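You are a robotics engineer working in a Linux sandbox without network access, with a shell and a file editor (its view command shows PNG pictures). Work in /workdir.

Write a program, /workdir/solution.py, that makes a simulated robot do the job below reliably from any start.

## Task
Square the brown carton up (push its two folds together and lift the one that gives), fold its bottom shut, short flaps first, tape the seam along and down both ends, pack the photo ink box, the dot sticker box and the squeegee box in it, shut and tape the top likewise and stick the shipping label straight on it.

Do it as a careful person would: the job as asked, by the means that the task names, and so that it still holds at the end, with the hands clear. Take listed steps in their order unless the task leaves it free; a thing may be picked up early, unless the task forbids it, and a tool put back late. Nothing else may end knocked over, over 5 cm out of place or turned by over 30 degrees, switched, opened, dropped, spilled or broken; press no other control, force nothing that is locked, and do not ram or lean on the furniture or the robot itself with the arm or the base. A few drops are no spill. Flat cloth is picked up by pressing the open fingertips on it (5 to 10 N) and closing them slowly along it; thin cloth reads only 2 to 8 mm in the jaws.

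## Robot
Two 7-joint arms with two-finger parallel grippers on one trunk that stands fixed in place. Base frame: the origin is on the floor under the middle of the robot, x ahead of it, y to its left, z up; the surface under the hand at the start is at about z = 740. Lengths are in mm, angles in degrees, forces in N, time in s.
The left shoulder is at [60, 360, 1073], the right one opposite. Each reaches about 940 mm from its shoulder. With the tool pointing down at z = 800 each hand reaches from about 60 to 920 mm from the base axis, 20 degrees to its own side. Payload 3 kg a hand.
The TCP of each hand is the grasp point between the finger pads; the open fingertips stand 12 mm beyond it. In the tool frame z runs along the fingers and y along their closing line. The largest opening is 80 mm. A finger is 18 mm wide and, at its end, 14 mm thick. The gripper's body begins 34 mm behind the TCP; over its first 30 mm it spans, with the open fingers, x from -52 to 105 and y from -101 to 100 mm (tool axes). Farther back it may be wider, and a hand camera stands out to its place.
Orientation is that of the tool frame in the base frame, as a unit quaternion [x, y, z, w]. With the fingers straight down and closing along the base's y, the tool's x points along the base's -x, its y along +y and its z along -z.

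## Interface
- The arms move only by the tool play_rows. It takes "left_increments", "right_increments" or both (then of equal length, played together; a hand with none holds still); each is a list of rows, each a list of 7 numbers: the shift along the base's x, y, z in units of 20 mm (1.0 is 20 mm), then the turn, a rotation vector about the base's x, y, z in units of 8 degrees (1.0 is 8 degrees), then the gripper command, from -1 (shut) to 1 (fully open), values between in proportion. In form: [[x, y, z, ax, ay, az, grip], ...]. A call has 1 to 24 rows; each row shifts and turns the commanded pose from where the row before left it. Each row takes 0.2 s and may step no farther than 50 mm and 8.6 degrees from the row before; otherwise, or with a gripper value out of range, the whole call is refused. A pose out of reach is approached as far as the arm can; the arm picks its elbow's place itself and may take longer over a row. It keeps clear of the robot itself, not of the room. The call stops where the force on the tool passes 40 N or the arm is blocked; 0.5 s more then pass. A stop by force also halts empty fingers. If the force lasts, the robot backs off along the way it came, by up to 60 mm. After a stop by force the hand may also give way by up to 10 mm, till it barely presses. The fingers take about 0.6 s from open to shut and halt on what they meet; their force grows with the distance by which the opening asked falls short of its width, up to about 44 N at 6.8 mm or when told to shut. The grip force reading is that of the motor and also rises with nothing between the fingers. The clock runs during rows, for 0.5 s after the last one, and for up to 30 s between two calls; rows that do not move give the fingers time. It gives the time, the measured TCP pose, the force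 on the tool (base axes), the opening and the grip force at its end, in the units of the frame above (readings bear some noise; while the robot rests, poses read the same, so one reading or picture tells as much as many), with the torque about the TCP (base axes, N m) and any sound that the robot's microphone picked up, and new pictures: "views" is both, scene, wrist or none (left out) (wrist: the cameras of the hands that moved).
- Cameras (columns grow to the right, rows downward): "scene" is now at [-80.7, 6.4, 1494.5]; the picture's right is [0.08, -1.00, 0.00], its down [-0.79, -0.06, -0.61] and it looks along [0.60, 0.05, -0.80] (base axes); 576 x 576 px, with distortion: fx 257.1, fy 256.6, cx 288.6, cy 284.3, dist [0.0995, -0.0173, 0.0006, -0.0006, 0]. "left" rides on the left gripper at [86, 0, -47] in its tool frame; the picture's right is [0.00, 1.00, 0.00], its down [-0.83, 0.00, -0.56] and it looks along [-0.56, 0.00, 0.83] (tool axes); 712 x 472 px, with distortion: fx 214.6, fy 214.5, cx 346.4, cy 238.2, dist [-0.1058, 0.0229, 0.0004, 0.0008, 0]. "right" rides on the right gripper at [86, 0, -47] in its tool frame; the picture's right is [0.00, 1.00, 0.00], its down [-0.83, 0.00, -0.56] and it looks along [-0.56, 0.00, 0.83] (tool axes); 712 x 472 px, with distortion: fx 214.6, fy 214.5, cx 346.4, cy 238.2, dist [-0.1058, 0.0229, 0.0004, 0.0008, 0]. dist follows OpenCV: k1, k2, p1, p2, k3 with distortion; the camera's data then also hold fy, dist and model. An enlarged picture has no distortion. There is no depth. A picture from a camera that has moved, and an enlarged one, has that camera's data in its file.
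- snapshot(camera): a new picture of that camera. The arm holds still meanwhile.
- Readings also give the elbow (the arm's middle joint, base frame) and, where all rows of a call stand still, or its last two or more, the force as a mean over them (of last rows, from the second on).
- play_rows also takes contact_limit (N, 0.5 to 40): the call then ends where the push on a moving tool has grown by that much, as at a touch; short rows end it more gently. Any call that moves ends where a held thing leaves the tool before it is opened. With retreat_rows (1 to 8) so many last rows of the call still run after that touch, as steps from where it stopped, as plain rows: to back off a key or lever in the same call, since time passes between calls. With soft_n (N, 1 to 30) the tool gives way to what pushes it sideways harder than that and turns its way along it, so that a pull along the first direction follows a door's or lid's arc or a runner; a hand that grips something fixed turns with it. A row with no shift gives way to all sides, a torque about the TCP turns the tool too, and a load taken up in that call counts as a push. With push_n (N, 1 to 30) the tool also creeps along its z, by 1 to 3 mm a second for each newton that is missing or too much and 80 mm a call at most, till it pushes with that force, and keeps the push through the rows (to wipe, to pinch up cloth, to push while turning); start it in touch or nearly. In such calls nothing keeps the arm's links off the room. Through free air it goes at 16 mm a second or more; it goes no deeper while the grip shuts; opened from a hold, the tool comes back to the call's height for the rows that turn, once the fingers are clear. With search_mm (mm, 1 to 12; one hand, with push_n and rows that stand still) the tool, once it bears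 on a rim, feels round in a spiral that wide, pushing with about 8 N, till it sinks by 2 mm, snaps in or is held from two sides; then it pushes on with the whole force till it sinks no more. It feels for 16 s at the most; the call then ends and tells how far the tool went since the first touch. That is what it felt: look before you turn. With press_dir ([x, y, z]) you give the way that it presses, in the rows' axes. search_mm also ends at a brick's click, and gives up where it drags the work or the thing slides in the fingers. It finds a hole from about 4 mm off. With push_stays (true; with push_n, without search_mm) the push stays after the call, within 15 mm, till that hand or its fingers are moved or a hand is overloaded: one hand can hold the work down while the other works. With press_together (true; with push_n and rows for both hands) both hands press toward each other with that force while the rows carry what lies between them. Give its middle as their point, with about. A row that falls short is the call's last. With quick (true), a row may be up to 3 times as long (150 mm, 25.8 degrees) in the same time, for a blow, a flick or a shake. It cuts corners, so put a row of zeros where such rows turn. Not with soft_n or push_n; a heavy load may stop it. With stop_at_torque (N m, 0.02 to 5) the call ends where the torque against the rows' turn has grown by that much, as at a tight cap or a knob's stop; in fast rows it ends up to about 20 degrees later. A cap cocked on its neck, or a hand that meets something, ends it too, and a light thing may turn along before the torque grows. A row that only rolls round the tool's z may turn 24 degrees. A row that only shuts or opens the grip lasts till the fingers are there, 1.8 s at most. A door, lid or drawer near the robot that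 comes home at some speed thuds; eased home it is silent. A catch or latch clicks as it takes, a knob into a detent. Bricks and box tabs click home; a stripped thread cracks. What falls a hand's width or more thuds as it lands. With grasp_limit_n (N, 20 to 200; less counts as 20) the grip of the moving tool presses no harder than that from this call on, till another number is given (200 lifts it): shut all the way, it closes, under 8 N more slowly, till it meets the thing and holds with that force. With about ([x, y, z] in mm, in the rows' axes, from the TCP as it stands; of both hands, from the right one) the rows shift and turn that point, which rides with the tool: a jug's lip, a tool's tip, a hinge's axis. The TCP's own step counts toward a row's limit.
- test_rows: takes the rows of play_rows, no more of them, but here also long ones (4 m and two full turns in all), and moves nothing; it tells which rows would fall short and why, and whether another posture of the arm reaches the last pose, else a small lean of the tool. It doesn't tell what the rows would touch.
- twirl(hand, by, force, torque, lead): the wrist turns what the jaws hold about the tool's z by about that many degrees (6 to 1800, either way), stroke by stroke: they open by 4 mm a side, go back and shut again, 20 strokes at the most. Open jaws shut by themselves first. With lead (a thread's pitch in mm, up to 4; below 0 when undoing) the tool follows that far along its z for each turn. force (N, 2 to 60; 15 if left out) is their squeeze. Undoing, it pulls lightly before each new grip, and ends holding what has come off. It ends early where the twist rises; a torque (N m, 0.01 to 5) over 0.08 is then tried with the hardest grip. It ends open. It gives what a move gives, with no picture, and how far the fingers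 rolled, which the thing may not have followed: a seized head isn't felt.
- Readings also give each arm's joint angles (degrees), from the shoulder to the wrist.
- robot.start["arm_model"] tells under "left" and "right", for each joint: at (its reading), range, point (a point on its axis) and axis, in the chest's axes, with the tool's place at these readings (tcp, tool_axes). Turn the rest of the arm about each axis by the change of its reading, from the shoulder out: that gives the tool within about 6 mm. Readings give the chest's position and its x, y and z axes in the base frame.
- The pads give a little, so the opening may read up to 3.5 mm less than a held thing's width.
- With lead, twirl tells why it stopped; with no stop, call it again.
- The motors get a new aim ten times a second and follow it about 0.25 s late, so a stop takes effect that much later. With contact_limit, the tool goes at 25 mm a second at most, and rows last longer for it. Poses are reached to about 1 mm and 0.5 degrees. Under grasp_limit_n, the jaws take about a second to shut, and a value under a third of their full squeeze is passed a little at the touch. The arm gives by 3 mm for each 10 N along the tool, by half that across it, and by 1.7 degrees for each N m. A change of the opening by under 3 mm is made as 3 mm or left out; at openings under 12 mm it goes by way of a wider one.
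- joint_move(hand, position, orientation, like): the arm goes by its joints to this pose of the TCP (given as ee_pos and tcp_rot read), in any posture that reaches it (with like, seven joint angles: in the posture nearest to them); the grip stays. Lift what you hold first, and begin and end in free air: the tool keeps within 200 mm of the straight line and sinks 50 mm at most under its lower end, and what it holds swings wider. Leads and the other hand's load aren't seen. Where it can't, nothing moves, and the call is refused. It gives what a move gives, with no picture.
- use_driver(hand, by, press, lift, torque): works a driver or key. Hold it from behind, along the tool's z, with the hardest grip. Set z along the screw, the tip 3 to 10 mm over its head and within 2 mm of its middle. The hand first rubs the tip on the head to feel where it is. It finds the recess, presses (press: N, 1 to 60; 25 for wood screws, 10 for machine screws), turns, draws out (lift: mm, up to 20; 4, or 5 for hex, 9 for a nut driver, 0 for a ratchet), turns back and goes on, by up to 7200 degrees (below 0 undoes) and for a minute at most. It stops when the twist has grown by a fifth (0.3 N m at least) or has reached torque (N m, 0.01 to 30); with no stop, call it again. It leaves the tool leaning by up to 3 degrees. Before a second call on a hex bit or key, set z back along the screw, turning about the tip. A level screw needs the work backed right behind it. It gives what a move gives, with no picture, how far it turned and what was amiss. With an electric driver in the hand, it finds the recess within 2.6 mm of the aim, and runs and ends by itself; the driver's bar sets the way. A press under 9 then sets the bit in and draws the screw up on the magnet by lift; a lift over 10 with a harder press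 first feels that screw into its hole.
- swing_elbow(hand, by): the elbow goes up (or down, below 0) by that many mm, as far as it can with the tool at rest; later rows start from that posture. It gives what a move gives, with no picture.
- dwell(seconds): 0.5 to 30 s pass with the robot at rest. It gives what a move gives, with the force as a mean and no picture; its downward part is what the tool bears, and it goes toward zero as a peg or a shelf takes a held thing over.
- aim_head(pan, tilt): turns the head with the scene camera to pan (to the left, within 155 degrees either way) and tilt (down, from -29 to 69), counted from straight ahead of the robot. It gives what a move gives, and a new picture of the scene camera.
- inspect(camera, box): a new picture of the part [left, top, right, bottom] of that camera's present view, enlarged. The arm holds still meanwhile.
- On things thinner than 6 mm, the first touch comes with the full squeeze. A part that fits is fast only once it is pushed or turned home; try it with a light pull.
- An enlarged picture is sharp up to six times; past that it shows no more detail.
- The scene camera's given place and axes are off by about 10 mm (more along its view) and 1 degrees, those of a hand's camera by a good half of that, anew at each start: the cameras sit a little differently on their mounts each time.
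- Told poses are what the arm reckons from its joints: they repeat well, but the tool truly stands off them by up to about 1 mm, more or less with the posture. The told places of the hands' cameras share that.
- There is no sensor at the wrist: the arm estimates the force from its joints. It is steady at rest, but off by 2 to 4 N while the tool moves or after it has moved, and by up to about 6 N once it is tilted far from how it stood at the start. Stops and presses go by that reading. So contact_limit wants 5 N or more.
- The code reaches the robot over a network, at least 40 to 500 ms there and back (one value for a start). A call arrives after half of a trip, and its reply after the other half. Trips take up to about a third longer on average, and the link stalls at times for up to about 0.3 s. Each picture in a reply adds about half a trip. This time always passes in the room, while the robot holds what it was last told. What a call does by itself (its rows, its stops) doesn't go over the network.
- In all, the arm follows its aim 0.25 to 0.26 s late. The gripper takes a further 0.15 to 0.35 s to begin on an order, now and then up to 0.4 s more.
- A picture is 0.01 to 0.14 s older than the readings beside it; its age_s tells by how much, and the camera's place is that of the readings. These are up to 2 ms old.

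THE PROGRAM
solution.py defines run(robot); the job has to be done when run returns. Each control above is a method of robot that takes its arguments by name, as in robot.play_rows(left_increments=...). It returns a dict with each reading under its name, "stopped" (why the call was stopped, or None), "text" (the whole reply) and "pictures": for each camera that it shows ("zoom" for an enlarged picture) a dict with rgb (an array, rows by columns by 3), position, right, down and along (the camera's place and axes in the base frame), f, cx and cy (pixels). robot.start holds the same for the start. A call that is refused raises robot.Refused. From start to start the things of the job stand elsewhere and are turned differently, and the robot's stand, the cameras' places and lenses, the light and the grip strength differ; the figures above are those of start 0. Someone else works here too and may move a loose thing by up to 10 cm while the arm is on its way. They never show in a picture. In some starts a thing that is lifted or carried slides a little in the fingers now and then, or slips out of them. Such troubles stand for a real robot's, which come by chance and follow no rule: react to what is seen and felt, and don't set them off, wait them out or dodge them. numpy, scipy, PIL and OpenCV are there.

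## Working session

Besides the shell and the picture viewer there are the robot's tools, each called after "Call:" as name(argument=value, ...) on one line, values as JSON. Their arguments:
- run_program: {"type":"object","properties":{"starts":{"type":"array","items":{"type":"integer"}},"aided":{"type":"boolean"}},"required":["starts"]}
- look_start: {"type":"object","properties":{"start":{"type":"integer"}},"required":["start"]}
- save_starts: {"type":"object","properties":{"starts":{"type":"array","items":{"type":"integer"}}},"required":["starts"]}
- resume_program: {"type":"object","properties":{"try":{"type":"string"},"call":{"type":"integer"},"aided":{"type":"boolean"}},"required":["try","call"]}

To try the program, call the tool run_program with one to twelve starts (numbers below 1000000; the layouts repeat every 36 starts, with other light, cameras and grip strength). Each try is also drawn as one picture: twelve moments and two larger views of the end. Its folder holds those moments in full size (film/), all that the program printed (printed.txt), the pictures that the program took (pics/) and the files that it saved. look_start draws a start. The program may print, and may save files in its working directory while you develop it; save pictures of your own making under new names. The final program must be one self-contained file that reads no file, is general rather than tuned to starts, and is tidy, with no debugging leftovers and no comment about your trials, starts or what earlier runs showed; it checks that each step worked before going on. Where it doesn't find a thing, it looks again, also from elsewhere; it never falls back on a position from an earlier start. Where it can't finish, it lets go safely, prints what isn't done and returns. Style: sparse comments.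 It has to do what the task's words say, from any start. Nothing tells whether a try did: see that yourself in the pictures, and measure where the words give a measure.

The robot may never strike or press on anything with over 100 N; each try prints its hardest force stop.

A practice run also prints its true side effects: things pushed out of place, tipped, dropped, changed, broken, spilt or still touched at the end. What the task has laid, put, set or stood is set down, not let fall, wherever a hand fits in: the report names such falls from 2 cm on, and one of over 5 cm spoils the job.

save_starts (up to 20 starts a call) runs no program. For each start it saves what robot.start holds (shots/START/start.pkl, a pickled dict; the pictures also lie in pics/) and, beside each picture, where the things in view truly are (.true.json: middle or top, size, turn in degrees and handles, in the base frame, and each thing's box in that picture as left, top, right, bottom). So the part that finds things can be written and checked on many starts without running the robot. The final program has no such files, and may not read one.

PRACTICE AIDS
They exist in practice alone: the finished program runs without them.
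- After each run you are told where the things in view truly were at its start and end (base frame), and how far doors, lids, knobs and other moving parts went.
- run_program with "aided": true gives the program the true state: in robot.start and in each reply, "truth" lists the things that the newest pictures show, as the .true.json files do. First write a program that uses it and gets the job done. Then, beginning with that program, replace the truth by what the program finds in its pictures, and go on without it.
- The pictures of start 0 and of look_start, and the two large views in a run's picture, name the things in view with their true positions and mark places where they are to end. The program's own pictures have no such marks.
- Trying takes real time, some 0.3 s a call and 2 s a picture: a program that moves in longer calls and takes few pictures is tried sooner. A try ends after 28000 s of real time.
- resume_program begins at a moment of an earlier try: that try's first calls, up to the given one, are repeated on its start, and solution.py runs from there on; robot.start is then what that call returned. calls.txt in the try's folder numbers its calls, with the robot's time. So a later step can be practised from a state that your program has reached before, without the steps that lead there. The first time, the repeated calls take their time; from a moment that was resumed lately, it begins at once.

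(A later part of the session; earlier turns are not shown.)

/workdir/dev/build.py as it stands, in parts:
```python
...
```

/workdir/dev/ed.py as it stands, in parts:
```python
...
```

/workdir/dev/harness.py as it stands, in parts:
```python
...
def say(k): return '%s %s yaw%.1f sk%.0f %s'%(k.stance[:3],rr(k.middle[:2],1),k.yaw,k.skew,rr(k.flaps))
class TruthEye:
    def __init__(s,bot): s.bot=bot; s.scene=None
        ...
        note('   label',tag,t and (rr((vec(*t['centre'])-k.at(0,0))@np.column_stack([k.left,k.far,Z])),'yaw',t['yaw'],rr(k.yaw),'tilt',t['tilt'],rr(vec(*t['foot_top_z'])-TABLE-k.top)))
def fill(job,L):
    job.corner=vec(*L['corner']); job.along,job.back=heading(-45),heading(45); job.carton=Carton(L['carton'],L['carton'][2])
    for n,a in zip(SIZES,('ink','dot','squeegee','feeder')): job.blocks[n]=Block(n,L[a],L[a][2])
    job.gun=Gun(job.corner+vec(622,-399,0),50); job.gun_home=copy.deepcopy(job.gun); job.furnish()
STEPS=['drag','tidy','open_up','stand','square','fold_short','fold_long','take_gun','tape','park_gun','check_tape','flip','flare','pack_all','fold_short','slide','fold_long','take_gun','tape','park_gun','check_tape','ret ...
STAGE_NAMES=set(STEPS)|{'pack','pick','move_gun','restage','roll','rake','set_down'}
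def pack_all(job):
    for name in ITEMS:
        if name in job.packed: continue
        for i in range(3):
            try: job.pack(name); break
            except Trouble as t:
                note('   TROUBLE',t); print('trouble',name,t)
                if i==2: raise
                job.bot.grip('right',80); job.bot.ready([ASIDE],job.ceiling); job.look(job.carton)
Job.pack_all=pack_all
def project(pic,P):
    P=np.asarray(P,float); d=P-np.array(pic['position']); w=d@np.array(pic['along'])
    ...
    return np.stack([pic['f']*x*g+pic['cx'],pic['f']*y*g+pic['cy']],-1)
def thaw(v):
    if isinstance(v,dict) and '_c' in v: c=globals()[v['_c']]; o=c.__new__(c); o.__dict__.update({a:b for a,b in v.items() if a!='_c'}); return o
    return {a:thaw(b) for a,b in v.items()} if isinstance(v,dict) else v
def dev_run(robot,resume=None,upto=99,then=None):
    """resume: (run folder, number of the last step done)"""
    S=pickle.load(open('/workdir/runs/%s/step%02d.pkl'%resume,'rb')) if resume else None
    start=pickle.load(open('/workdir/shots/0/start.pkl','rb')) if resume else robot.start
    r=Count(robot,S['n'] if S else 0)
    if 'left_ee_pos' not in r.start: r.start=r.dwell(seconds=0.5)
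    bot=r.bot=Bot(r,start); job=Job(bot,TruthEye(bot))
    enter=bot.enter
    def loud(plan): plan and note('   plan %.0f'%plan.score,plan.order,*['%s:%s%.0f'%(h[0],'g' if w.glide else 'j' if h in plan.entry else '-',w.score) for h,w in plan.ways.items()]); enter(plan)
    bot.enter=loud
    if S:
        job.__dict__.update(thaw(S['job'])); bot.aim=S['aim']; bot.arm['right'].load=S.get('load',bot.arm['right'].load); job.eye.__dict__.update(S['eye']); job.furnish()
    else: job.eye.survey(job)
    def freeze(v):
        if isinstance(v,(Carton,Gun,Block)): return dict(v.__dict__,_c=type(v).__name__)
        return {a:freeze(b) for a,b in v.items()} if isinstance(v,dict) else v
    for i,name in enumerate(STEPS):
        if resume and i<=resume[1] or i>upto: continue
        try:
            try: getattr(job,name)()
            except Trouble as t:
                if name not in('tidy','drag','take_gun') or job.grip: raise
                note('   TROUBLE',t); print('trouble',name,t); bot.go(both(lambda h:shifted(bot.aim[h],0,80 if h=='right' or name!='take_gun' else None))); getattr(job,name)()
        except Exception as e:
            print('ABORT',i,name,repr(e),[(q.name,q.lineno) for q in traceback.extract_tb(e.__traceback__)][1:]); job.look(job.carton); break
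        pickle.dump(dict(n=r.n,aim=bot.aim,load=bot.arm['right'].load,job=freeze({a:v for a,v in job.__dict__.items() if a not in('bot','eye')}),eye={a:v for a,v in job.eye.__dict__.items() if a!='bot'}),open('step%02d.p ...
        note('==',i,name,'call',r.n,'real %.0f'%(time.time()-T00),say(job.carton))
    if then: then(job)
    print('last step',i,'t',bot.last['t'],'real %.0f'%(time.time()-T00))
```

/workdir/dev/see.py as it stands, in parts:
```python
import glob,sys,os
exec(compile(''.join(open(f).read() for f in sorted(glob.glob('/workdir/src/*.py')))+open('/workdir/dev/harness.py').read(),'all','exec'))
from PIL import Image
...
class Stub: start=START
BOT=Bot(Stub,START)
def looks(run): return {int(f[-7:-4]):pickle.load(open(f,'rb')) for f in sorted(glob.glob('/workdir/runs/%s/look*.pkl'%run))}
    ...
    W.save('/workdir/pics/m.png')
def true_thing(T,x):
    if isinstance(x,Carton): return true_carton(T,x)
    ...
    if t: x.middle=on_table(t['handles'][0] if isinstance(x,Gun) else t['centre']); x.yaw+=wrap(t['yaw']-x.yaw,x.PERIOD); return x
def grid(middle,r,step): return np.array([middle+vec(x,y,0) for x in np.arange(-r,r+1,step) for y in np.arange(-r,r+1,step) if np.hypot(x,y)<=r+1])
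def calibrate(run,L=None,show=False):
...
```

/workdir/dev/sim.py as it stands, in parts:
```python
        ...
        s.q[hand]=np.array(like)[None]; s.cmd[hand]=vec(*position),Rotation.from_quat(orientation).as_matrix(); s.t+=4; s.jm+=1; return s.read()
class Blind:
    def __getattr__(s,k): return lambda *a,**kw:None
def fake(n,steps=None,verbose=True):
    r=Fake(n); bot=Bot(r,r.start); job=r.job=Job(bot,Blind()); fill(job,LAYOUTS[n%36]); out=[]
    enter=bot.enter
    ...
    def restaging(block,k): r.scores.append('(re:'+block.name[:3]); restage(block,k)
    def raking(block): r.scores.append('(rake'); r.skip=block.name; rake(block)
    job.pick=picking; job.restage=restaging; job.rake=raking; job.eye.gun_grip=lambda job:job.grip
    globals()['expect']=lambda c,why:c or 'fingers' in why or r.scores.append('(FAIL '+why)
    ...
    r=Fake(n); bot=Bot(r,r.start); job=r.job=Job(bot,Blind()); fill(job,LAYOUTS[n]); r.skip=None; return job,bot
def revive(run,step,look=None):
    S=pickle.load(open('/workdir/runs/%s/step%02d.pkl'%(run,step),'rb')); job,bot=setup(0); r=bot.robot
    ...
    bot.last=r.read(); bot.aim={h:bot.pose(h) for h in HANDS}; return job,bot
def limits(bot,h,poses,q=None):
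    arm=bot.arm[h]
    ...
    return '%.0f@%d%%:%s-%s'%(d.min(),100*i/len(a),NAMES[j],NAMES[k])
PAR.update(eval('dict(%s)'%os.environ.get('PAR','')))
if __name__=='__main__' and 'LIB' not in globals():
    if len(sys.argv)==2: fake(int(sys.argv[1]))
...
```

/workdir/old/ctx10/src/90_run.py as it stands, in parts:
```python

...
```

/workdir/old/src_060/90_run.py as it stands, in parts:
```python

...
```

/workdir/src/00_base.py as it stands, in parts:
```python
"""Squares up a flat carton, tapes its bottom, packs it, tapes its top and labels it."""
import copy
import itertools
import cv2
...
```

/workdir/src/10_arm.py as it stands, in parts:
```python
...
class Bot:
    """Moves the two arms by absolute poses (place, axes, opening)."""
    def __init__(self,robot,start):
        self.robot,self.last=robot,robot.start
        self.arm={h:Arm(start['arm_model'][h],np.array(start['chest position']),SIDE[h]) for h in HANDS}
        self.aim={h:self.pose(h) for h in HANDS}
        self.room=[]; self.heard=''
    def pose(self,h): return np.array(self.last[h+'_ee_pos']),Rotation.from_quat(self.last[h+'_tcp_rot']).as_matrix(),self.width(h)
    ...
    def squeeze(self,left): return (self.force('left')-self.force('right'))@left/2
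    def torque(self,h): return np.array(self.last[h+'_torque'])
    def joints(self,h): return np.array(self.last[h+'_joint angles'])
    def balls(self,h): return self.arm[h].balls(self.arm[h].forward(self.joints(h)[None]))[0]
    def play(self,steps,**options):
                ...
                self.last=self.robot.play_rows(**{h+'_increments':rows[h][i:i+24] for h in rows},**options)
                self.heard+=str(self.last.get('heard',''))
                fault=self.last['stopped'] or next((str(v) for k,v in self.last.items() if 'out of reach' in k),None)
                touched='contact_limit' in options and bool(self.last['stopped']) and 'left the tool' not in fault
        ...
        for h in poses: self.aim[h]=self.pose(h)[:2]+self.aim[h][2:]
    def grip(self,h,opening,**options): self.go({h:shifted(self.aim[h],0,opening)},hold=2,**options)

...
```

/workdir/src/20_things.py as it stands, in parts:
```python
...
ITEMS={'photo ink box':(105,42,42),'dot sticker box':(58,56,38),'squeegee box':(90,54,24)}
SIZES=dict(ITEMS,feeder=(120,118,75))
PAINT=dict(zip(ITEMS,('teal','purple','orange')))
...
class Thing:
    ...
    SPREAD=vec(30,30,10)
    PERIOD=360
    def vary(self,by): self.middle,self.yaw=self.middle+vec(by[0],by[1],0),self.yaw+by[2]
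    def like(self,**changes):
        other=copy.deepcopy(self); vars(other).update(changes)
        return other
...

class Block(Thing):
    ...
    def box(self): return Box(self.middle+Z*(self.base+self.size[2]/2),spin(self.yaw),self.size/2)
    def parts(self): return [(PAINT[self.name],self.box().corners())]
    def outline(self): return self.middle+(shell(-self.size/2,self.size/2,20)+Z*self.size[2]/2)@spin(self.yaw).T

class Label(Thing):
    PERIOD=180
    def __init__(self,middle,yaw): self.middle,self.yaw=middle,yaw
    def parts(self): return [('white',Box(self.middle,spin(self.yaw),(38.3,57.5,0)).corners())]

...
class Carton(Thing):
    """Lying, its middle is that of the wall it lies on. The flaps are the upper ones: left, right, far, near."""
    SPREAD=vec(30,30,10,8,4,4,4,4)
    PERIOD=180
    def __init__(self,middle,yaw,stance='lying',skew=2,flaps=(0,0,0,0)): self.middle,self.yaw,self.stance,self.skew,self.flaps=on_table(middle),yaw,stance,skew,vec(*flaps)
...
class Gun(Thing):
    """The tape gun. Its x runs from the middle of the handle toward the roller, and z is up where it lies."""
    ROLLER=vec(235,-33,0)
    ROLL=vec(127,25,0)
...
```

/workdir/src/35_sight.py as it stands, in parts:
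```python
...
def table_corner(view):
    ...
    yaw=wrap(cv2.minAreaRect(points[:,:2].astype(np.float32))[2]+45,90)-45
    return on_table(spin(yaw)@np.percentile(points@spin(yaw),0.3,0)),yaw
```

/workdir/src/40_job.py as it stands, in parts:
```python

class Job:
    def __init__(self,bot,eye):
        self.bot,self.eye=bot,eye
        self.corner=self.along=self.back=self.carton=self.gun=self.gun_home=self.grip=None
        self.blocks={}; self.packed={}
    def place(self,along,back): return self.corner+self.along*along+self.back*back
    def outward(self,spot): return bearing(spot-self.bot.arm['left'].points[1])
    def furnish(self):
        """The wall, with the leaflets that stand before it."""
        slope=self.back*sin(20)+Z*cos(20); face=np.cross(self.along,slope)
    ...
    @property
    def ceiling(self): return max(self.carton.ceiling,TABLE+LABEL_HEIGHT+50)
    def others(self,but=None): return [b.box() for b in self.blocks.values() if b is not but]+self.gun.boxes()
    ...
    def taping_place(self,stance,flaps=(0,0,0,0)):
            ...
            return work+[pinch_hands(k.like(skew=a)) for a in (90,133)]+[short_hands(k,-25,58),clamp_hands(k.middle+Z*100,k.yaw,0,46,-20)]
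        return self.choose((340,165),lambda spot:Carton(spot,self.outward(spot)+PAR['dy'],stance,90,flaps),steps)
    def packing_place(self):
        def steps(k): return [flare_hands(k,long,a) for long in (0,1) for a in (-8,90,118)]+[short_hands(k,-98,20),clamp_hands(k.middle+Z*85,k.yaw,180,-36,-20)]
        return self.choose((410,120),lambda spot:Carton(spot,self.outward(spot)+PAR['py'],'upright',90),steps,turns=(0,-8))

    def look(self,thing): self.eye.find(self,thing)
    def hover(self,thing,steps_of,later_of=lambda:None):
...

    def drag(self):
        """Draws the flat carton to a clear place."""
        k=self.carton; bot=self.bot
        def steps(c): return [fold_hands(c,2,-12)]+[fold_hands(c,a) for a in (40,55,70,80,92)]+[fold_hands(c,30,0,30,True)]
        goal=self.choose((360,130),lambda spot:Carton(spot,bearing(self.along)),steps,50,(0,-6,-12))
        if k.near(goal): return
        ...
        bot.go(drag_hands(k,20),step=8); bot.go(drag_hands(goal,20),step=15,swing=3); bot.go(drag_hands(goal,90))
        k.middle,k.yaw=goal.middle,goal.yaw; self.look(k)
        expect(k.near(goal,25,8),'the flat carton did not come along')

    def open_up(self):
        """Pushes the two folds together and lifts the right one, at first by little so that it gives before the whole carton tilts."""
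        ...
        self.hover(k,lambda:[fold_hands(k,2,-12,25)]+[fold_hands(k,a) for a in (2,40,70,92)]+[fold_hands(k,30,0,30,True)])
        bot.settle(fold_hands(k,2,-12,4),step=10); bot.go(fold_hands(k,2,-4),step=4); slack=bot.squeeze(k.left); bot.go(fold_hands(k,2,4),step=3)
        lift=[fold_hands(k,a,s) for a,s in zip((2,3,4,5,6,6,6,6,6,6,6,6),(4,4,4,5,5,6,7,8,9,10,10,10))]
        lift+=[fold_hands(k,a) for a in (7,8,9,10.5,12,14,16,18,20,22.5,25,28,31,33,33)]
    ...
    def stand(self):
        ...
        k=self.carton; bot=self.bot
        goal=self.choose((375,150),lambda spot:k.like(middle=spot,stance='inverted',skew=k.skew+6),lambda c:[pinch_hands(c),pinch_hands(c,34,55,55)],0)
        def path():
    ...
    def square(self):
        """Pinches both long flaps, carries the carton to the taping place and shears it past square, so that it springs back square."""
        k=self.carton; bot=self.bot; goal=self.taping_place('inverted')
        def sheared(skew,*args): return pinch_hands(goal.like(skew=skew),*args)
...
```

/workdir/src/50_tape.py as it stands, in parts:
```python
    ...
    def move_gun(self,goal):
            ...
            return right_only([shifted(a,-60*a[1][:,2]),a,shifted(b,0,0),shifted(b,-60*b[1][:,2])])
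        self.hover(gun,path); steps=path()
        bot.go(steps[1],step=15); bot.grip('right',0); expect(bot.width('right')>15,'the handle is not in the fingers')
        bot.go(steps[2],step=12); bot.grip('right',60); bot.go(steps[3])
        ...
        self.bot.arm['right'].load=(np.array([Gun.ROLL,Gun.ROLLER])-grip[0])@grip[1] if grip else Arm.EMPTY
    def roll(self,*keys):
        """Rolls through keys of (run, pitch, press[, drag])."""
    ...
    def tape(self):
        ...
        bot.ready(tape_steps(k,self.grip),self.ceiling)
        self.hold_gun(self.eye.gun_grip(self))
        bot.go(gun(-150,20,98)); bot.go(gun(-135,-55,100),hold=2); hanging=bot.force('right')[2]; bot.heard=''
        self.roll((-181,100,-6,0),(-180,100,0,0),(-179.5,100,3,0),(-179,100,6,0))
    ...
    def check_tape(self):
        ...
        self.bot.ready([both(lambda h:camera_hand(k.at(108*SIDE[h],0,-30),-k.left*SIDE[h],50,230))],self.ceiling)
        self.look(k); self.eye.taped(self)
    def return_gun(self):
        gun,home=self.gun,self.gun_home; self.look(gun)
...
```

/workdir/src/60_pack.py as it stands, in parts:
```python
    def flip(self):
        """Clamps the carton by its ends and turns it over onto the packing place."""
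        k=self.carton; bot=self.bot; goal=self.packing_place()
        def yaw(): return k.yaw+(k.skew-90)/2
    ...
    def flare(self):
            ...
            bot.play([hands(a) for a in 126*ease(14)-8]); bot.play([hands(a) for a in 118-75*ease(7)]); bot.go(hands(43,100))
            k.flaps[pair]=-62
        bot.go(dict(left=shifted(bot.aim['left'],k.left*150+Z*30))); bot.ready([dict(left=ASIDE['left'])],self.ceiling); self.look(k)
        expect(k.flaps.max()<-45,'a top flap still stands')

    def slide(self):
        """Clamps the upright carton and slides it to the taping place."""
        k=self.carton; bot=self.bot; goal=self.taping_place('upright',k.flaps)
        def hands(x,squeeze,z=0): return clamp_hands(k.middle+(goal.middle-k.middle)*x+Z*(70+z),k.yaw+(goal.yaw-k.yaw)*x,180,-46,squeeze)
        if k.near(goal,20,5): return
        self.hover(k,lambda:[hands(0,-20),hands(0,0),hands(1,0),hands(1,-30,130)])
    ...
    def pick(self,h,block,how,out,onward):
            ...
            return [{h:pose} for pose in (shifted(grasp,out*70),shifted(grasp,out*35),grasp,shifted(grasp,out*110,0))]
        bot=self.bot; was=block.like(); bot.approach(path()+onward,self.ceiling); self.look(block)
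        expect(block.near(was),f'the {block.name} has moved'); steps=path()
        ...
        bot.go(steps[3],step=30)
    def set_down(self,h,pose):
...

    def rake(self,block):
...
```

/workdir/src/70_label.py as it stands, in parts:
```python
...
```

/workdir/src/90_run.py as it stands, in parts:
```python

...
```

View /workdir/pics/m.png

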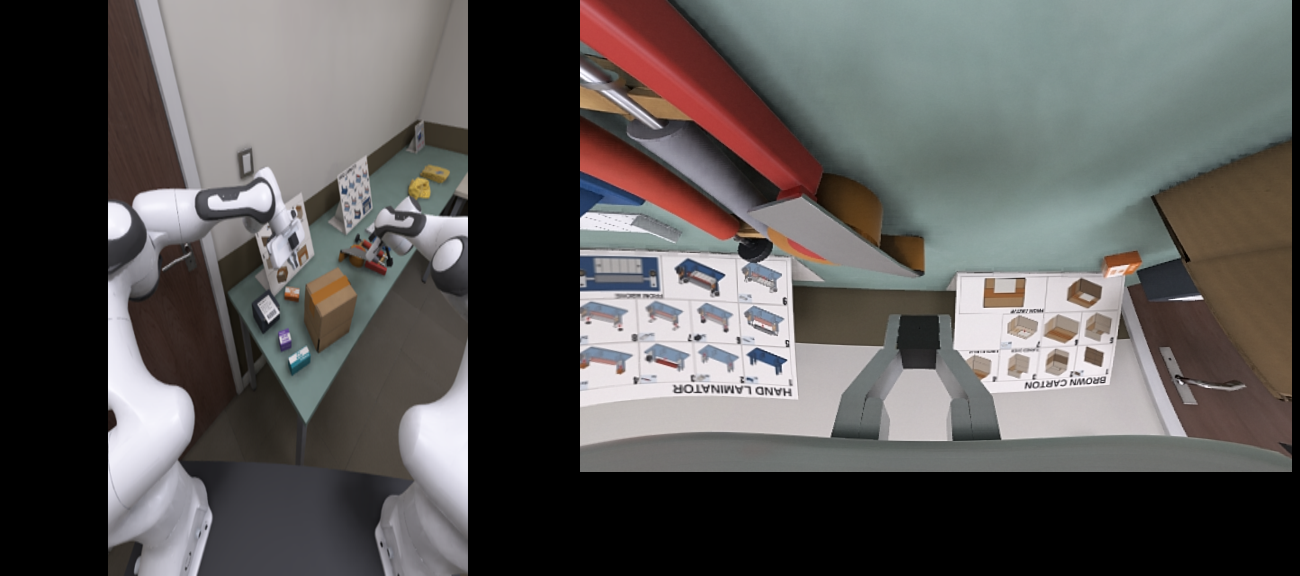

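```bash
cd /workdir; export OMP_NUM_THREADS=1 OPENBLAS_NUM_THREADS=1
cat > /tmp/e1.py <<'EOF'
exec(open('/workdir/dev/ed.py').read())
sub('35','''    return on_table(spin(yaw)@np.percentile(points@spin(yaw),0.3,0)),yaw
''','''    return on_table(spin(yaw)@(np.percentile(points@spin(yaw),0.3,0)-(0,10,0))),yaw

def shares(views,points,normal,test):
    """For each view that sees most of these points of a surface, the share of them whose tone passes the test."""
    for view in views:
        pixels,depths=view.project(points); seen=(view.at(view.open,pixels)[:,0]>0.99)&(depths>50)
        if seen.mean()>0.6 and unit(view.position-points.mean(0))@normal>0.25: yield test(view.at(view.tones,pixels)[seen,0]).mean()

def area_within(view,colour,corners):
    """Square mm of a colour that show within an outline."""
    return (view.colour(colour)*view.cover(view.hulls([(colour,corners)]))).sum()*(view.project(corners.mean(0))[1]/view.f)**2

class Eye:
    """Takes pictures, and knows each camera's colour cast and how it sits on its mount."""
    def __init__(self,bot):
        self.bot=bot; self.mounts={camera:np.zeros(6) for camera in MOUNT_SPREAD}; self.tones={}
        self.head=self.view('scene',bot.last['pictures']['scene'])
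    def view(self,camera,picture):
        bot=self.bot
        if camera not in self.tones: self.tones[camera]=table_tone(picture)
        arms=[np.c_[bot.balls(h)[:15],Arm.RADII[:15]] for h in HANDS]; hands=[np.pad(hand_points(bot.pose(h)),((0,0),(0,1)),constant_values=8) for h in HANDS]
        return View(camera,picture,self.mounts[camera],self.tones[camera],np.vstack(arms+hands))
    def snapshot(self,camera): return self.view(camera,self.bot.robot.snapshot(camera=camera)['pictures'][camera])
    def zoom(self,point,half):
        pixel,depth=self.head.project(point); half=np.clip(half*self.head.f/max(depth,1),30,200); pixel=np.clip(pixel,half,self.head.size-half)
        return self.view('scene',self.bot.robot.inspect(camera='scene',box=np.r_[pixel-half,pixel+half].astype(int).tolist())['pictures']['zoom'])
    def views(self,thing,margin=110):
        corners=np.vstack([c for _,c in thing.parts()]); low,high=corners.min(0),corners.max(0)
        return [self.zoom((low+high)/2,norm(high-low)/2+margin)]+[self.snapshot(h) for h in HANDS]
    def calibrate(self,cartons,views):
        """Fits the mounts on the flat carton, from the best of these guesses at its place."""
        results=[]
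        for carton in cartons:
            for mount in self.mounts.values(): mount[:]=0
            results.append((fit([carton],views,(40,30,20,10,5),self.mounts),copy.deepcopy(self.mounts)))
        match,mounts=max(results,key=lambda result:result[0].value)
        for camera,mount in mounts.items(): self.mounts[camera][:]=mount
        return match
''')
sub('20','''class Label(Thing):
    PERIOD=180
''','''class Label(Thing):
    name='label'
    PERIOD=180
''')
sub('20','''    SPREAD=vec(30,30,10,8,4,4,4,4)
''','''    name='carton'
    SPREAD=vec(30,30,10,8,4,4,4,4)
''')
sub('20','''    ROLLER=vec(235''','''    name='tape gun'
    ROLLER=vec(235''')
sub('20','''    def parts(self): return [(PAINT''','''    def faces(self):
        """The box as it may have come to rest."""
        sizes=sorted(self.size,reverse=True)
        return [self]+[self.like(size=vec(*sizes[:i],*sizes[i+1:],sizes[i])) for i in range(3) if abs(sizes[i]-self.size[2])>4]
    def parts(self): return [(PAINT''')
sub('20',"SIZES=dict(ITEMS,feeder=(120,118,75))","SIZES={**ITEMS,'label feeder':(120,118,75)}")
sub('20','''    PERIOD=360
    def parts(self):
        back''','''    PERIOD=360
    def faces(self): return [self]
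    def parts(self):
        back''')
between('40','class Job','    def outward','''class Job:
    """The steps of the job, and what is known of the table and the things on it."""
    def __init__(self,robot):
        self.bot=Bot(robot); self.eye=Eye(self.bot)
        self.corner=self.along=self.back=self.carton=self.goal=self.gun=self.gun_home=self.grip=self.held=None
        self.blocks={}; self.packed={}; self.troubles=0; self.taped=set()
    def place(self,along,back): return self.corner+self.along*along+self.back*back
    def area(self,step): return np.array([self.place(along,back) for along in range(20,900,step) for back in range(20,490,step)])
''')
between('40','    def furnish','        slope=','''    def find_table(self,view):
        """Finds the table, and with it the wall and the leaflets that stand before the wall."""
        self.corner,yaw=table_corner(view); self.along,self.back=heading(yaw),heading(yaw+90)
''')
sub('40',"def ceiling(self): return max(self.carton.ceiling,TABLE+LABEL_HEIGHT+50)","def ceiling(self): return max(self.carton.ceiling,TABLE+LABEL_HEIGHT+50) if self.carton else TABLE+210")
between('40','    def look(','    def drag','''    def tour(self):
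        """Views of the work area: first with the hands aside, then from each hand's camera in two places."""
        bot,eye=self.bot,self.eye; bot.ready([ASIDE],self.ceiling)
        yield [eye.zoom(self.place(300,220),400),eye.zoom(self.place(720,240),280)]+[eye.snapshot(h) for h in HANDS]
        for h,along,angles in (('left',200,(-80,-60,-100)),('left',300,(5,-15,25)),('right',330,(95,75,115)),('right',480,(10,30,-10))):
            distance=max(330,self.ceiling-TABLE+80)
            poses=(camera_hand(self.place(along,back),heading(angle),20,distance) for back in (170,230,110) for angle in angles)
            plan,pose=bot.best((([{**ASIDE,h:pose}],pose) for pose in poses),self.ceiling)
            if plan.score>3:
                bot.enter(plan); bot.go({h:pose})
                yield [eye.snapshot(h)]
    def survey(self):
        """Finds the table and the things, and from them how the cameras sit."""
        self.carton=None; self.find_table(self.eye.head); views=sum(self.tour(),[]); area=self.area(12)
        match=self.eye.calibrate(scan(Carton(self.corner,0),views[:1],area,bearing(self.along)+np.arange(-90,90,6)),views)
        expect(match.sure,'the carton is not in view'); things=[match.thing]
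        for thing in [Block(name,self.corner,0) for name in ITEMS]+[Feeder('label feeder',self.corner,0),Gun(self.corner,0)]:
            match=search(thing,views,area,np.arange(0,thing.PERIOD,12))
            expect(match.sure,f'the {thing.name} is not in view'); things.append(match.thing)
        fit(things,views,(5,3,3),self.eye.mounts); self.find_table(views[0])
        self.carton,*blocks,self.gun=things; self.blocks={block.name:block for block in blocks}
    def seek(self,shapes,views):
        """The thing in whichever of these shapes it is now, anywhere on the table; None if the views don't tell."""
        match=max((refine(shape,views,12) for shape in shapes),key=lambda match:match.value)
        if not match.sure:
            match=max((search(shape,views,self.area(12),shape.yaw+shape.PERIOD*np.linspace(-0.5,0.5,31)) for shape in shapes),key=lambda match:match.value)
        return match.thing if match.sure else None
    def stays(self,thing):
        """Looks at a thing, and tells whether it is about where it was. Where the arms hide it, nothing changes."""
        was=thing.like(); match=locate(thing,self.eye.views(thing))
        expect(not match.wrong,f'the {thing.name} is not where it should be')
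        if match.sure: vars(thing).update(vars(match.thing))
        return thing.near(was)
    look=stays
    def hover(self,thing,steps_of,later_of=lambda:None):
        """Brings the hands to the first step of their work on a thing, looking on the way; anew if it has moved meanwhile."""
        for _ in range(4):
            self.bot.approach(steps_of(),self.ceiling,later_of())
            if self.stays(thing):
                self.bot.go(steps_of()[0])
                if thing is self.carton and thing.skew>10 or self.stays(thing): return
        raise Trouble(f'the {thing.name} does not stay in its place')
    def close_in(self,step):
        expect(not self.bot.go(step,step=15,contact_limit=12),'something is in the way of the fingers')

''')
sub('40',"goal=self.choose((360,130)","goal=self.goal=self.choose((360,130)")
sub('40',"goal=self.choose((375,150)","goal=self.goal=self.choose((375,150)")
sub('40',"goal=self.taping_place('inverted')","goal=self.goal=self.taping_place('inverted')")
sub('40',"""        k=self.carton; bot=self.bot
        self.hover(k,lambda:[fold_hands(k,2,-12,25)]""","""        k=self.carton; bot=self.bot; self.goal=k.like(middle=k.middle-k.left*80,skew=41); z=(0,0.8,-0.6,1.4)[self.troubles%4]
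        self.hover(k,lambda:[fold_hands(k,2,-12,25)]""")
sub('40',"bot.go(fold_hands(k,2,-4),step=4); slack=bot.squeeze(k.left); bot.go(fold_hands(k,2,4),step=3)","bot.go(fold_hands(k,2,-4,z),step=4); slack=bot.squeeze(k.left); bot.go(fold_hands(k,2,4,z),step=3)")
sub('40',"lift=[fold_hands(k,a,s) for","lift=[fold_hands(k,a,s,z) for")
sub('10',"def __init__(self,robot,start):\n        self.robot,self.last=robot,robot.start","def __init__(self,robot):\n        self.robot=robot; self.last=start=robot.start")
sub('10',"self.room=[]; self.heard=''","self.room=[]")
sub('10',"                self.heard+=str(self.last.get('heard',''))\n","")
sub('10',"    def torque(self,h): return np.array(self.last[h+'_torque'])\n","")
sub('40',"+PAR['dy']","-19"); sub('40',"+PAR['py']","-5")

sub('50',"""        self.hover(gun,path); steps=path()
        bot.go(steps[1],step=15); bot.grip""","""        self.hover(gun,path); steps=path(); self.gun_home=self.gun_home or gun.like()
        self.close_in(steps[1]); bot.grip""")
sub('50',"""        self.hover(gun,path); steps=path()
        bot.go(steps[1]); bot.go(steps[2],step=15); bot.grip""","""        self.hover(gun,path); steps=path(); self.gun_home=self.gun_home or gun.like()
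        bot.go(steps[1]); self.close_in(steps[2]); bot.grip""")
sub('50',"""    def roll(self""","""    def look_at_grip(self):
        held=HeldGun(self.bot.pose('right'),self.grip); views=self.eye.views(held,40)
        match=max((refine(held,views,reach) for reach in (12,30)),key=lambda match:match.value)
        expect(not match.wrong,'the tape gun has turned in the fingers')
        if match.sure: self.hold_gun(match.thing.grip)
    def roll(self""")
sub('50',"        self.hold_gun(self.eye.gun_grip(self))\n","        self.look_at_grip()\n")
sub('50',"; bot.heard=''","")
sub('50',"""        self.look(k); self.eye.taped(self)
""","""        self.look(k); views=self.eye.views(k,40)
        stretches=[([k.at(along,across) for along in range(first,first+61,10) for across in (-10,10)],Z) for first in (-98,-30,38)]
        stretches+=[([k.at(108.5*end,across,-down) for down in range(8,45,6) for across in (-10,10)],k.left*end) for end in (-1,1)]
        for points,normal in stretches:
            expect(max(shares(views,np.array(points),normal,lambda tone:tone[:,0]-tone[:,1]>0.78),default=1)>0.75,'the tape does not cover the seam and both ends')
        self.taped.add(k.stance)
""")

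sub('60',"bot=self.bot; goal=self.packing_place()","bot=self.bot; goal=self.goal=self.packing_place()")
sub('60',"""            k.flaps[pair]=-62
        bot.go(dict(left=shifted(bot.aim['left'],k.left*150+Z*30))); bot.ready""","""            k.flaps[pair]=-62
            if long: bot.go(dict(left=shifted(bot.aim['left'],k.left*150+Z*30)))
        bot.ready""")
between('60','        """Clamps the upright carton','        if k.near(goal,20,5)','''        """Clamps the carton and slides it to the taping place."""
        k=self.carton; bot=self.bot; goal=self.goal=self.taping_place(k.stance,k.flaps); height,*how=(70,180,-46) if k.stance=='upright' else (100,0,46)
        def hands(x,squeeze,z=0): return clamp_hands(k.middle+(goal.middle-k.middle)*x+Z*(height+z),k.yaw+(goal.yaw-k.yaw)*x,*how,squeeze)
''')
between('60',"        bot=self.bot; was=block.like(); bot.approach","    def set_down",'''        bot=self.bot; moved=f'the {block.name} has moved'
        bot.approach(path()+onward,self.ceiling); expect(self.stays(block),moved)
        bot.go(path()[0]); expect(self.stays(block),moved); steps=path()
        bot.go(steps[1]); self.close_in(steps[2]); bot.grip(h,0)
        expect(abs(bot.width(h)-block.size[1 if how[0]%180==0 else 0])<6,f'the {block.name} is not in the fingers')
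        self.held=h,shifted(steps[2][h],0,0); bot.go(steps[3],step=30)
''')
between('60',"    def set_down","    def rake",'''    def set_down(self,h,pose,slack=18):
        bot=self.bot; bot.go({h:shifted(pose,Z*(slack+17))},step=30); bot.go({h:shifted(pose,-Z*2)},step=10,contact_limit=7)
        expect(bot.pose(h)[0][2]-pose[0][2]<slack,'something is in the way of the box')
        bot.grip(h,min(80,bot.width(h)+14)); self.held=None; bot.go({h:shifted(bot.aim[h],Z*60)},step=20)

''')
sub('60',"""bot.go(dict(right=shifted(put(how),Z*150))); self.set_down('right',put(how)); bot.go(dict(right=shifted(put(how),Z*170,80)))
        block.middle,block.yaw,block.base=k.middle+k.left*(along+9*bool(roll)),k.yaw+90+how[0]%180,base
        self.packed[name]=self.blocks.pop(name); self.eye.packed(self,block)
""","""bot.go(dict(right=shifted(put(how),Z*150))); self.set_down('right',put(how),98-base-block.size[2])
        bot.go(dict(right=shifted(put(how),Z*170,80)))
        expect(self.shows_inside(name,[self.eye.snapshot('right')]),f'the {name} does not show in the carton')
        self.packed[name]=self.blocks.pop(name).size[2]
    def shows_inside(self,name,views):
        rim=np.array([self.carton.at(along,across) for along in (-100,100) for across in (-70,70)])
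        return self.carton.stance=='upright' and any(area_within(view,PAINT[name],rim)>100 for view in views)
""")
sub('60',"block=self.blocks[name]; below=self.packed.get('dot sticker box')","block=self.blocks[name]")
sub('60',"CARD+(below.size[2] if below else 0))","CARD+self.packed.get('dot sticker box',0))")
sub('70',"self.blocks['feeder']","self.blocks['label feeder']")
sub('70',"""        bot.go(fetch(side,-40,170),step=20); bot.go(lay(side,60,130),step=30,swing=6)
        self.look(k); self.eye.label(self,'held')
""","""        expect(bot.width('left')>0.15,'the label is not in the fingers')
        bot.go(fetch(side,-40,170),step=20); bot.go(lay(side,60,130),step=30,swing=6); self.look(k)
""")
sub('70',"""self.look(k); self.eye.label(self,'done')
""","""self.look(k)
        label=Label(k.at(0,-36),k.yaw+90); match=locate(label,self.eye.views(label,60))
        expect(match.sure and match.thing.near(label,25,6),'the label is not straight on the carton')
""")
open('/workdir/src/90_run.py','w').write('''
    def square_up(self):
        if self.carton.stance=='lying':
            if self.carton.skew<10: self.drag(); self.tidy()
            if self.carton.skew<25: self.open_up()
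            self.stand()
        if abs(self.carton.skew-90)>=7: self.square()
    def seal(self):
        k=self.carton
        if k.flaps[:2].min()<40: self.fold_short()
        if k.stance=='upright' or self.troubles: self.slide()
        self.fold_long(); self.take_gun(); self.tape(); self.taped.add(k.stance); self.park_gun()
    def shut(self):
        if self.carton.stance not in self.taped: self.seal()
        self.check_tape()
    def turn_over(self):
        if self.carton.stance=='inverted': self.flip()
    def fill(self,name):
        if name in self.packed: return
        if self.carton.flaps.max()>=-45: self.flare()
        self.pack(name)

    def let_go(self):
        """Puts back what the hands carry, opens them and draws them out of the work."""
        bot=self.bot; bot.rest()
        with contextlib.suppress(Trouble):
            if self.grip and bot.width('right')>15: bot.go(dict(right=shifted(bot.aim['right'],Z*20)),step=10); self.park_gun()
        with contextlib.suppress(Trouble):
            if self.held and bot.width(self.held[0])>15: bot.ready([dict([self.held[:1]+(shifted(self.held[1],Z*60),)])],self.ceiling); self.set_down(*self.held)
        holding=[h for h in HANDS if bot.aim[h][2]==0 and bot.width(h)>0.8]
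        with contextlib.suppress(Trouble):
            if holding: bot.go({h:shifted(bot.aim[h],Z*(TABLE+30-bot.aim[h][0][2])) for h in holding},contact_limit=7)
        with contextlib.suppress(Trouble):
            if holding: bot.go({h:shifted(bot.aim[h],0,min(80,bot.width(h)+30)) for h in holding},hold=2)
        self.hold_gun(None); self.held=None
        for h in HANDS:
            p,R,_=pose=bot.aim[h]
            with contextlib.suppress(Trouble):
                if p[2]<self.ceiling: bot.go({h:shifted(pose,Z*(10+60*max(R[2,2],0))-60*R[:,2])},step=15)
    def recover(self):
        """Lets go, and finds everything anew."""
        self.let_go()
        if not self.carton: return
        lost={thing.name:thing.faces() for thing in self.blocks.values()}; views=[]
        lost.update({Carton.name:[self.carton]+[self.goal]*(self.goal not in (None,self.carton)),Gun.name:[self.gun]})
        for more in self.tour():
            views+=more
            for name,shapes in list(lost.items()):
                found=self.seek(shapes,views)
                if found: vars(lost.pop(name)[0]).update(vars(found))
            if not lost: return
        for name in set(lost)&set(ITEMS):
            if self.shows_inside(name,views): del lost[name],self.blocks[name]; self.packed[name]=0
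        expect(not lost,'not in view: '+', '.join(lost))
    def work(self):
        """Takes the steps in turn, each a few times if need be, and returns those that are left undone."""
        steps=[('find the things',self.survey),('square the carton up',self.square_up),('shut and tape the bottom',self.shut),('turn the carton over',self.turn_over)]
        steps+=[(f'pack the {name}',functools.partial(self.fill,name)) for name in ITEMS]
        steps+=[('shut and tape the top',self.shut),('put the tape gun back',self.return_gun),('stick the label on',self.label)]
        while steps and self.troubles<5:
            try:
                if self.troubles: self.recover()
                steps[0][1](); del steps[0]; self.troubles=0
            except Trouble as trouble:
                print(f'Trying to {steps[0][0]}: {trouble}'); self.troubles+=1
        return [name for name,_ in steps]

def run(robot):
    job=Job(robot); undone=job.work()
    if undone: job.let_go()
    with contextlib.suppress(Trouble): job.bot.ready([ASIDE],job.ceiling)
    print('Not done: '+'; '.join(undone) if undone else 'The carton is packed, taped and labelled.')
''')
sub('50',"""        for points,normal in stretches:
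""","""        self.taped.remove(k.stance)
        for points,normal in stretches:
""")
sub('00',"import copy\n","import contextlib\nimport copy\nimport functools\n")
sub('10',"""    def grip(self,h""","""    def rest(self): self.aim={h:self.pose(h)[:2]+self.aim[h][2:] if norm(self.pose(h)[0]-self.aim[h][0])>20 else self.aim[h] for h in HANDS}
    def grip(self,h""")
EOF
python3 /tmp/e1.py; grep -n "rest()" src/*.py | cut -c1-100
```

```text
src/90_run.py:25:        bot=self.bot; bot.rest()
```

```bash
cd /workdir; export OMP_NUM_THREADS=1 OPENBLAS_NUM_THREADS=1
cat > /tmp/e1.py <<'EOF'
exec(open('/workdir/dev/ed.py').read())
between('10',"    def rest(self)","    def grip(","")
sub('90',"bot=self.bot; bot.rest()","bot=self.bot")
between('90',"    def work(self)","        while steps",'''    def steps(self):
        steps=[('find the things',self.survey),('square the carton up',self.square_up),('shut and tape the bottom',self.shut),('turn the carton over',self.turn_over)]
        steps+=[(f'pack the {name}',functools.partial(self.fill,name)) for name in ITEMS]
        return steps+[('shut and tape the top',self.shut),('put the tape gun back',self.return_gun),('stick the label on',self.label)]
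    def work(self):
        """Takes the steps in turn, each a few times if need be, and returns those that are left undone."""
        steps=self.steps()
''')
between('dev/harness.py','class TruthEye','def project(','''def fill(job,L):
    job.corner=vec(*L['corner']); job.along,job.back=heading(-45),heading(45); job.carton=Carton(L['carton'],L['carton'][2])
    for n,a in zip(SIZES,('ink','dot','squeegee','feeder')): job.blocks[n]=(Feeder if a=='feeder' else Block)(n,L[a],L[a][2])
    job.gun=Gun(job.corner+vec(622,-399,0),50); furnish(job)
def furnish(job):
    keep=table_corner; globals()['table_corner']=lambda v:(job.corner,bearing(job.along)); job.find_table(None); globals()['table_corner']=keep
def true_thing(T,x):
    if isinstance(x,Carton): return true_carton(T,x)
    x=x.like(); t=T.get('red tape gun' if isinstance(x,Gun) else 'shipping label' if isinstance(x,Label) else x.name)
    if t: x.middle=vec(*t['centre']) if isinstance(x,Label) else on_table(t['handles'][0] if isinstance(x,Gun) else t['centre']); x.yaw+=wrap(t['yaw']-x.yaw,x.PERIOD); x.tilt=t['tilt']; return x
STEPS=['drag','tidy','open_up','stand','square','fold_short','fold_long','take_gun','tape','park_gun','check_tape','flip','flare','pack_all','fold_short','slide','fold_long','take_gun','tape','park_gun','check_tape','return_gun','label']
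FINE=set(STEPS)-{'pack_all'}|{'pack','survey','recover'}
STAGE_NAMES=FINE|{'pick','move_gun','restage','roll','rake','set_down','let_go','tour'}
def pack_all(job):
    for name in ITEMS: job.pack(name)
Job.pack_all=pack_all
''')
between('dev/harness.py','def thaw(',None,'''def thaw(v):
    if isinstance(v,dict) and '_c' in v: c=globals()[v['_c']]; o=c.__new__(c); o.__dict__.update(copy.deepcopy({a:b for a,b in v.items() if a!='_c'})); return o
    return {a:thaw(b) for a,b in v.items()} if isinstance(v,dict) else v
def freeze(v):
    if isinstance(v,Thing): return dict(copy.deepcopy(v.__dict__),_c=type(v).__name__)
    return {a:freeze(b) for a,b in v.items()} if isinstance(v,dict) else v
def stage(): return ([q.name for q in traceback.extract_stack() if q.name in STAGE_NAMES] or ['?'])[-1]
def versus(T,x):
    if not T or isinstance(x,HeldGun): return ''
    t=true_thing(T,x)
    if t is None: return 'no truth'
    e='err%s %.1f'%(rr(((x.middle-t.middle)@spin(t.yaw))[:2],1),wrap(x.yaw-t.yaw,180))
    return e+(' sk%.0f fl%s tilt%s'%(x.skew-t.skew,rr(x.flaps-t.flaps),T.get('brown carton',{}).get('tilt')) if isinstance(x,Carton) else ' tilt%s'%t.tilt)
def dev_run(robot,resume=None,stop=None,then=None):
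    """resume: (run folder, call number of a checkpoint); stop: (fine step, count)"""
    S=pickle.load(open('/workdir/runs/%s/step%03d.pkl'%resume,'rb')) if resume else None
    r=Count(robot,S['n'] if S else 0); G=globals()
    if S: r.start=dict(S['start'],**{a:v for a,v in (r.start if 'left_ee_pos' in r.start else r.dwell(seconds=0.5)).items() if a!='pictures'})
    start=S['start'] if S else {a:r.start[a] for a in ('arm_model','chest position','pictures')}; start['pictures']={'scene':start['pictures']['scene']}
    state=dict(top=S['top'] if S else 0,done=list(S['done']) if S else [],skip=list(S['done']) if S else [],count={})
    view0=Eye.view
    def view(s,camera,picture):
        v=view0(s,camera,picture); v.raw=picture; v.last={a:x for a,x in s.bot.last.items() if a not in('pictures','truth')}; return v
    Eye.view=view
    def dump(tag,V,guess=None):
        pickle.dump(dict(tag=tag,shots=[(v.camera,v.raw) for v in V],truth=r.fresh,guess=freeze(guess),last=V[0].last,mounts=job.eye.mounts,tones=job.eye.tones),open('look%03d.pkl'%r.n,'wb')); return V
    views0=Eye.views
    def views(s,thing,*a): r.fresh={}; return dump(stage(),views0(s,thing,*a),thing)
    Eye.views=views; tour0=Job.tour
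    def tour(s):
        r.fresh={}
        for V in tour0(s): yield dump('tour',V)
    Job.tour=tour; locate0=locate
    def located(thing,V):
        m=locate0(thing,V); x=m.thing
        note('   look',r.n,say(x) if isinstance(x,Carton) else '%s %s yaw%.1f'%(x.name,rr(x.middle[:2],1),x.yaw),'moved',rr((x.middle-thing.middle)[:2]),rr(x.yaw-thing.yaw),'| %d/%d %s'%(m.agree,m.belied,'sure' if m.sure else 'WRONG' if m.wrong else 'UNSURE'),versus(r.fresh,x)); return m
    G['locate']=located; seek0=Job.seek
    def seek(s,shapes,V):
        x=seek0(s,shapes,V); note('   seek',shapes[0].name,x and (say(x) if isinstance(x,Carton) else rr(np.r_[x.middle[:2],x.yaw,getattr(x,'size',[])]),versus(r.fresh,x))); return x
    Job.seek=seek; grip0=Job.look_at_grip
    def look_at_grip(s):
        grip0(s); p,R,_=s.bot.pose('right'); t=r.fresh.get('red tape gun'); m,A=HeldGun((p,R),s.grip).pose()
        note('   grip',rr(s.grip[0],1),'turn %.1f'%Rotation.from_matrix(s.grip[1]@Gun.GRIP[1].T).as_rotvec(degrees=True)[1],*(['true handle',rr((vec(*t['handles'][0])-m)@A,1),'centre',rr((vec(*t['centre'])-m)@A,1)] if t else []))
    Job.look_at_grip=look_at_grip
    for fn in ('shares','area_within'):
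        def logged(*a,f=G[fn],fn=fn):
            x=f(*a); x=list(x) if fn=='shares' else x; note('  ',fn,rr(x,2)); return x
        G[fn]=logged
    job=Job(r); bot=r.bot=job.bot; enter=bot.enter
    def loud(plan): plan and note('   plan %.0f'%plan.score,plan.order,*['%s:%s%.0f'%(h[0],'g' if w.glide else 'j' if h in plan.entry else '-',w.score) for h,w in plan.ways.items()]); enter(plan)
    bot.enter=loud
    if S:
        job.__dict__.update(thaw(S['job'])); bot.aim=S['aim']; bot.arm['right'].load=S['load']; job.eye.tones=S['tones']; furnish(job)
        for c,m in S['mounts'].items(): job.eye.mounts[c][:]=m
    class Stop(Exception): pass
    def checkpoint():
        pickle.dump(dict(n=r.n,start=start,top=state['top'],done=state['done'],aim=bot.aim,last={a:x for a,x in bot.last.items() if a not in('pictures','truth')},load=bot.arm['right'].load,mounts=job.eye.mounts,tones=job.eye.tones,job=freeze({a:v for a,v in job.__dict__.items() if a not in FINE|{'bot','eye','steps'}})),open('step%03d.pkl'%r.n,'wb'))
    def wrap_step(name):
        f=getattr(job,name)
        def g(*a):
            if name in state['skip']: state['skip'].remove(name); return
            state['skip']=[]
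            if name=='recover': state['done']=[]; checkpoint()
            try: f(*a)
            except Trouble as t:
                note('   TROUBLE',r.n,name,t); print('[%d %s]'%(r.n,name),end=' '); raise
            state['done'].append(name); checkpoint(); note('==',name,*a,'call',r.n,'real %.0f'%(time.time()-T00),say(job.carton) if job.carton else '')
            if name=='survey': note('   survey',*['%s %s;'%(x.name[:6],versus(r.fresh,x)) for x in (job.carton,job.gun,*job.blocks.values())],rr(job.corner),'%.1f'%bearing(job.along))
            state['count'][name]=state['count'].get(name,0)+1
            if stop==(name,state['count'][name]): raise Stop
        setattr(job,name,g)
    for name in FINE: wrap_step(name)
    def top(i,f):
        def g(): f(); state.update(top=i+1,done=[],skip=[])
        return g
    steps=[(n,top(i,f)) for i,(n,f) in enumerate(job.steps())][state['top']:]; job.steps=lambda:steps
    G['Job']=lambda robot:job
    try: main(r)
    except Stop: pass
    except Exception as e: print('CRASH',repr(e),[(q.name,q.lineno) for q in traceback.extract_tb(e.__traceback__)][1:])
    if then: then(job)
    print('t',bot.last['t'],'real %.0f'%(time.time()-T00))
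main=run
''')
sub('dev/sim.py','bot=Bot(r,r.start); job=r.job=Job(bot,Blind())','job=r.job=Job(r); bot=job.bot')
sub('dev/sim.py','''class Blind:
    def __getattr__(s,k): return lambda *a,**kw:None
''','''Eye=lambda bot:None
Job.stays=Job.look=Job.shows_inside=lambda *a:True
Job.look_at_grip=lambda s:None
class Blind:
    def __getattr__(s,k): return lambda *a,**kw:[]
Eye=lambda bot:Blind()
def locate(thing,views): return Match(thing,100,100,0,np.zeros(3))
''')
sub('dev/sim.py',"; job.eye.gun_grip=lambda job:job.grip","; job.taped=type('S',(set,),dict(remove=lambda s,x:None))()")
between('dev/sim.py','def revive','def limits','''def revive(run,n):
    S=pickle.load(open('/workdir/runs/%s/step%03d.pkl'%(run,n),'rb')); job,bot=setup(0); r=bot.robot; L=S['last']
    job.__dict__.update(thaw(S['job'])); furnish(job); bot.arm['right'].load=S['load']
    for h in HANDS: r.q[h]=np.array(L[h+'_joint angles'])[None]; r.cmd[h]=[x[0] for x in r.arm[h].forward(r.q[h])[:2]]; r.g[h]=L[h+'_grip_width']
    bot.last=r.read(); bot.aim={h:bot.pose(h)[:2]+S['aim'][h][2:] for h in HANDS}; return job,bot
''')
sub('dev/sim.py',"PAR.update(eval('dict(%s)'%os.environ.get('PAR','')))\n","")
sub('dev/see.py','BOT=Bot(Stub,START)','BOT=Bot(Stub)')
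between('dev/see.py','def true_thing','def grid','')
EOF
python3 /tmp/e1.py; python3 dev/build.py; cat > /tmp/t2.py <<'EOF'
LIB=1; exec(open('/workdir/dev/sim.py').read())
for n in range(36):
    job,bot=setup(n); job.carton=None; r=bot.robot; t0=time.time(); sc=[]; enter=bot.enter
    def loud(p): sc.append('%.0f%s'%(p.score,''.join('g' if w.glide else 'j' for w in p.ways.values()))); enter(p)
    bot.enter=loud; job.eye.zoom=lambda *a:0
    V=list(job.tour()); print(n,len(V),*sc,'t%.0f cpu%.0f m%.0f g%.0f'%(r.t,time.time()-t0,r.mg,r.gap),end='; ')
EOF
timeout 550 python3 /tmp/t2.py
```

```text
built
0 5 20gg 20gg 20gg 20gg 20gg t21 cpu4 m22 g99; 1 5 20gg 20gg 12gg 20gg 20gg t23 cpu4 m12 g99; 2 5 20gg 20gg 11gg 20gg 20gg t23 cpu4 m11 g99; 3 5 20gg 20gg 20gg 20gg 20gg t21 cpu3 m22 g99; 4 5 20gg 20gg 20gg 20gg 20gg t21 cpu4 m19 g99; 5 5 20gg 20gg 20gg 20gg 20gg t22 cpu4 m22 g99; 6 5 20gg 20gg 20gg 20gg 20gg t21 cpu3 m23 g99; 7 5 20gg 20gg 20gg 20gg 20gg t21 cpu4 m22 g99; 8 5 20gg 20gg 20gg 20gg 20gg t22 cpu4 m22 g99; 9 5 20gg 20gg 12gg 20gg 20gg t22 cpu5 m12 g99; 10 5 20gg 20gg 20gg 20gg 20gg t21 cpu4 m23 g99; 11 5 20gg 20gg 15gg 20gg 20gg t23 cpu4 m10 g99; 12 5 20gg 20gg 16gg 20gg 20gg t22 cpu4 m16 g99; 13 5 20gg 20gg 20gg 20gg 20gg t22 cpu4 m22 g99; 14 5 20gg 20gg 20gg 20gg 20gg t21 cpu4 m23 g99; 15 5 20gg 20gg 20gg 20gg 20gg t21 cpu4 m22 g99; 16 5 20gg 20gg 20gg 20gg 20gg t21 cpu4 m22 g99; 17 5 20gg 20gg 20gg 20gg 20gg t21 cpu4 m22 g99; 18 5 20gg 20gg 20gg 20gg 20gg t21 cpu4 m23 g99; 19 5 20gg 20gg 20gg 20gg 20gg t21 cpu4 m23 g99; 20 4 20gg 20gg 20gg 20gg t17 cpu7 m23 g99; 21 5 20gg 20gg 16gg 20gg 20gg t22 cpu4 m16 g99; 22 5 20gg 20gg 20gg 20gg 20gg t22 cpu4 m22 g99; 23 5 20gg 20gg 16gg 20gg 20gg t22 cpu4 m16 g99; 24 5 20gg 20gg 13gg 20gg 20gg t22 cpu4 m13 g99; 25 5 20gg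 20gg 16gg 20gg 20gg t22 cpu4 m16 g99; 26 5 20gg 20gg 15gg 20gg 20gg t22 cpu4 m15 g99; 27 5 20gg 20gg 20gg 20gg 20gg t21 cpu4 m17 g99; 28 5 20gg 20gg 16gg 20gg 20gg t22 cpu4 m16 g99; 29 5 20gg 20gg 20gg 20gg 20gg t21 cpu4 m23 g99; 30 5 20gg 20gg 15gg 20gg 20gg t22 cpu4 m15 g99; 31 5 20gg 20gg 16gg 20gg 20gg t22 cpu4 m16 g99; 32 5 20gg 20gg 15gg 20gg 20gg t22 cpu4 m15 g99; 33 5 20gg 20gg 15gg 20gg 20gg t22 cpu4 m15 g99; 34 5 20gg 20gg 16gg 20gg 20gg t22 cpu4 m16 g99; 35 5 20gg 20gg 20gg 20gg 20gg t21 cpu4 m22 g99; 
```

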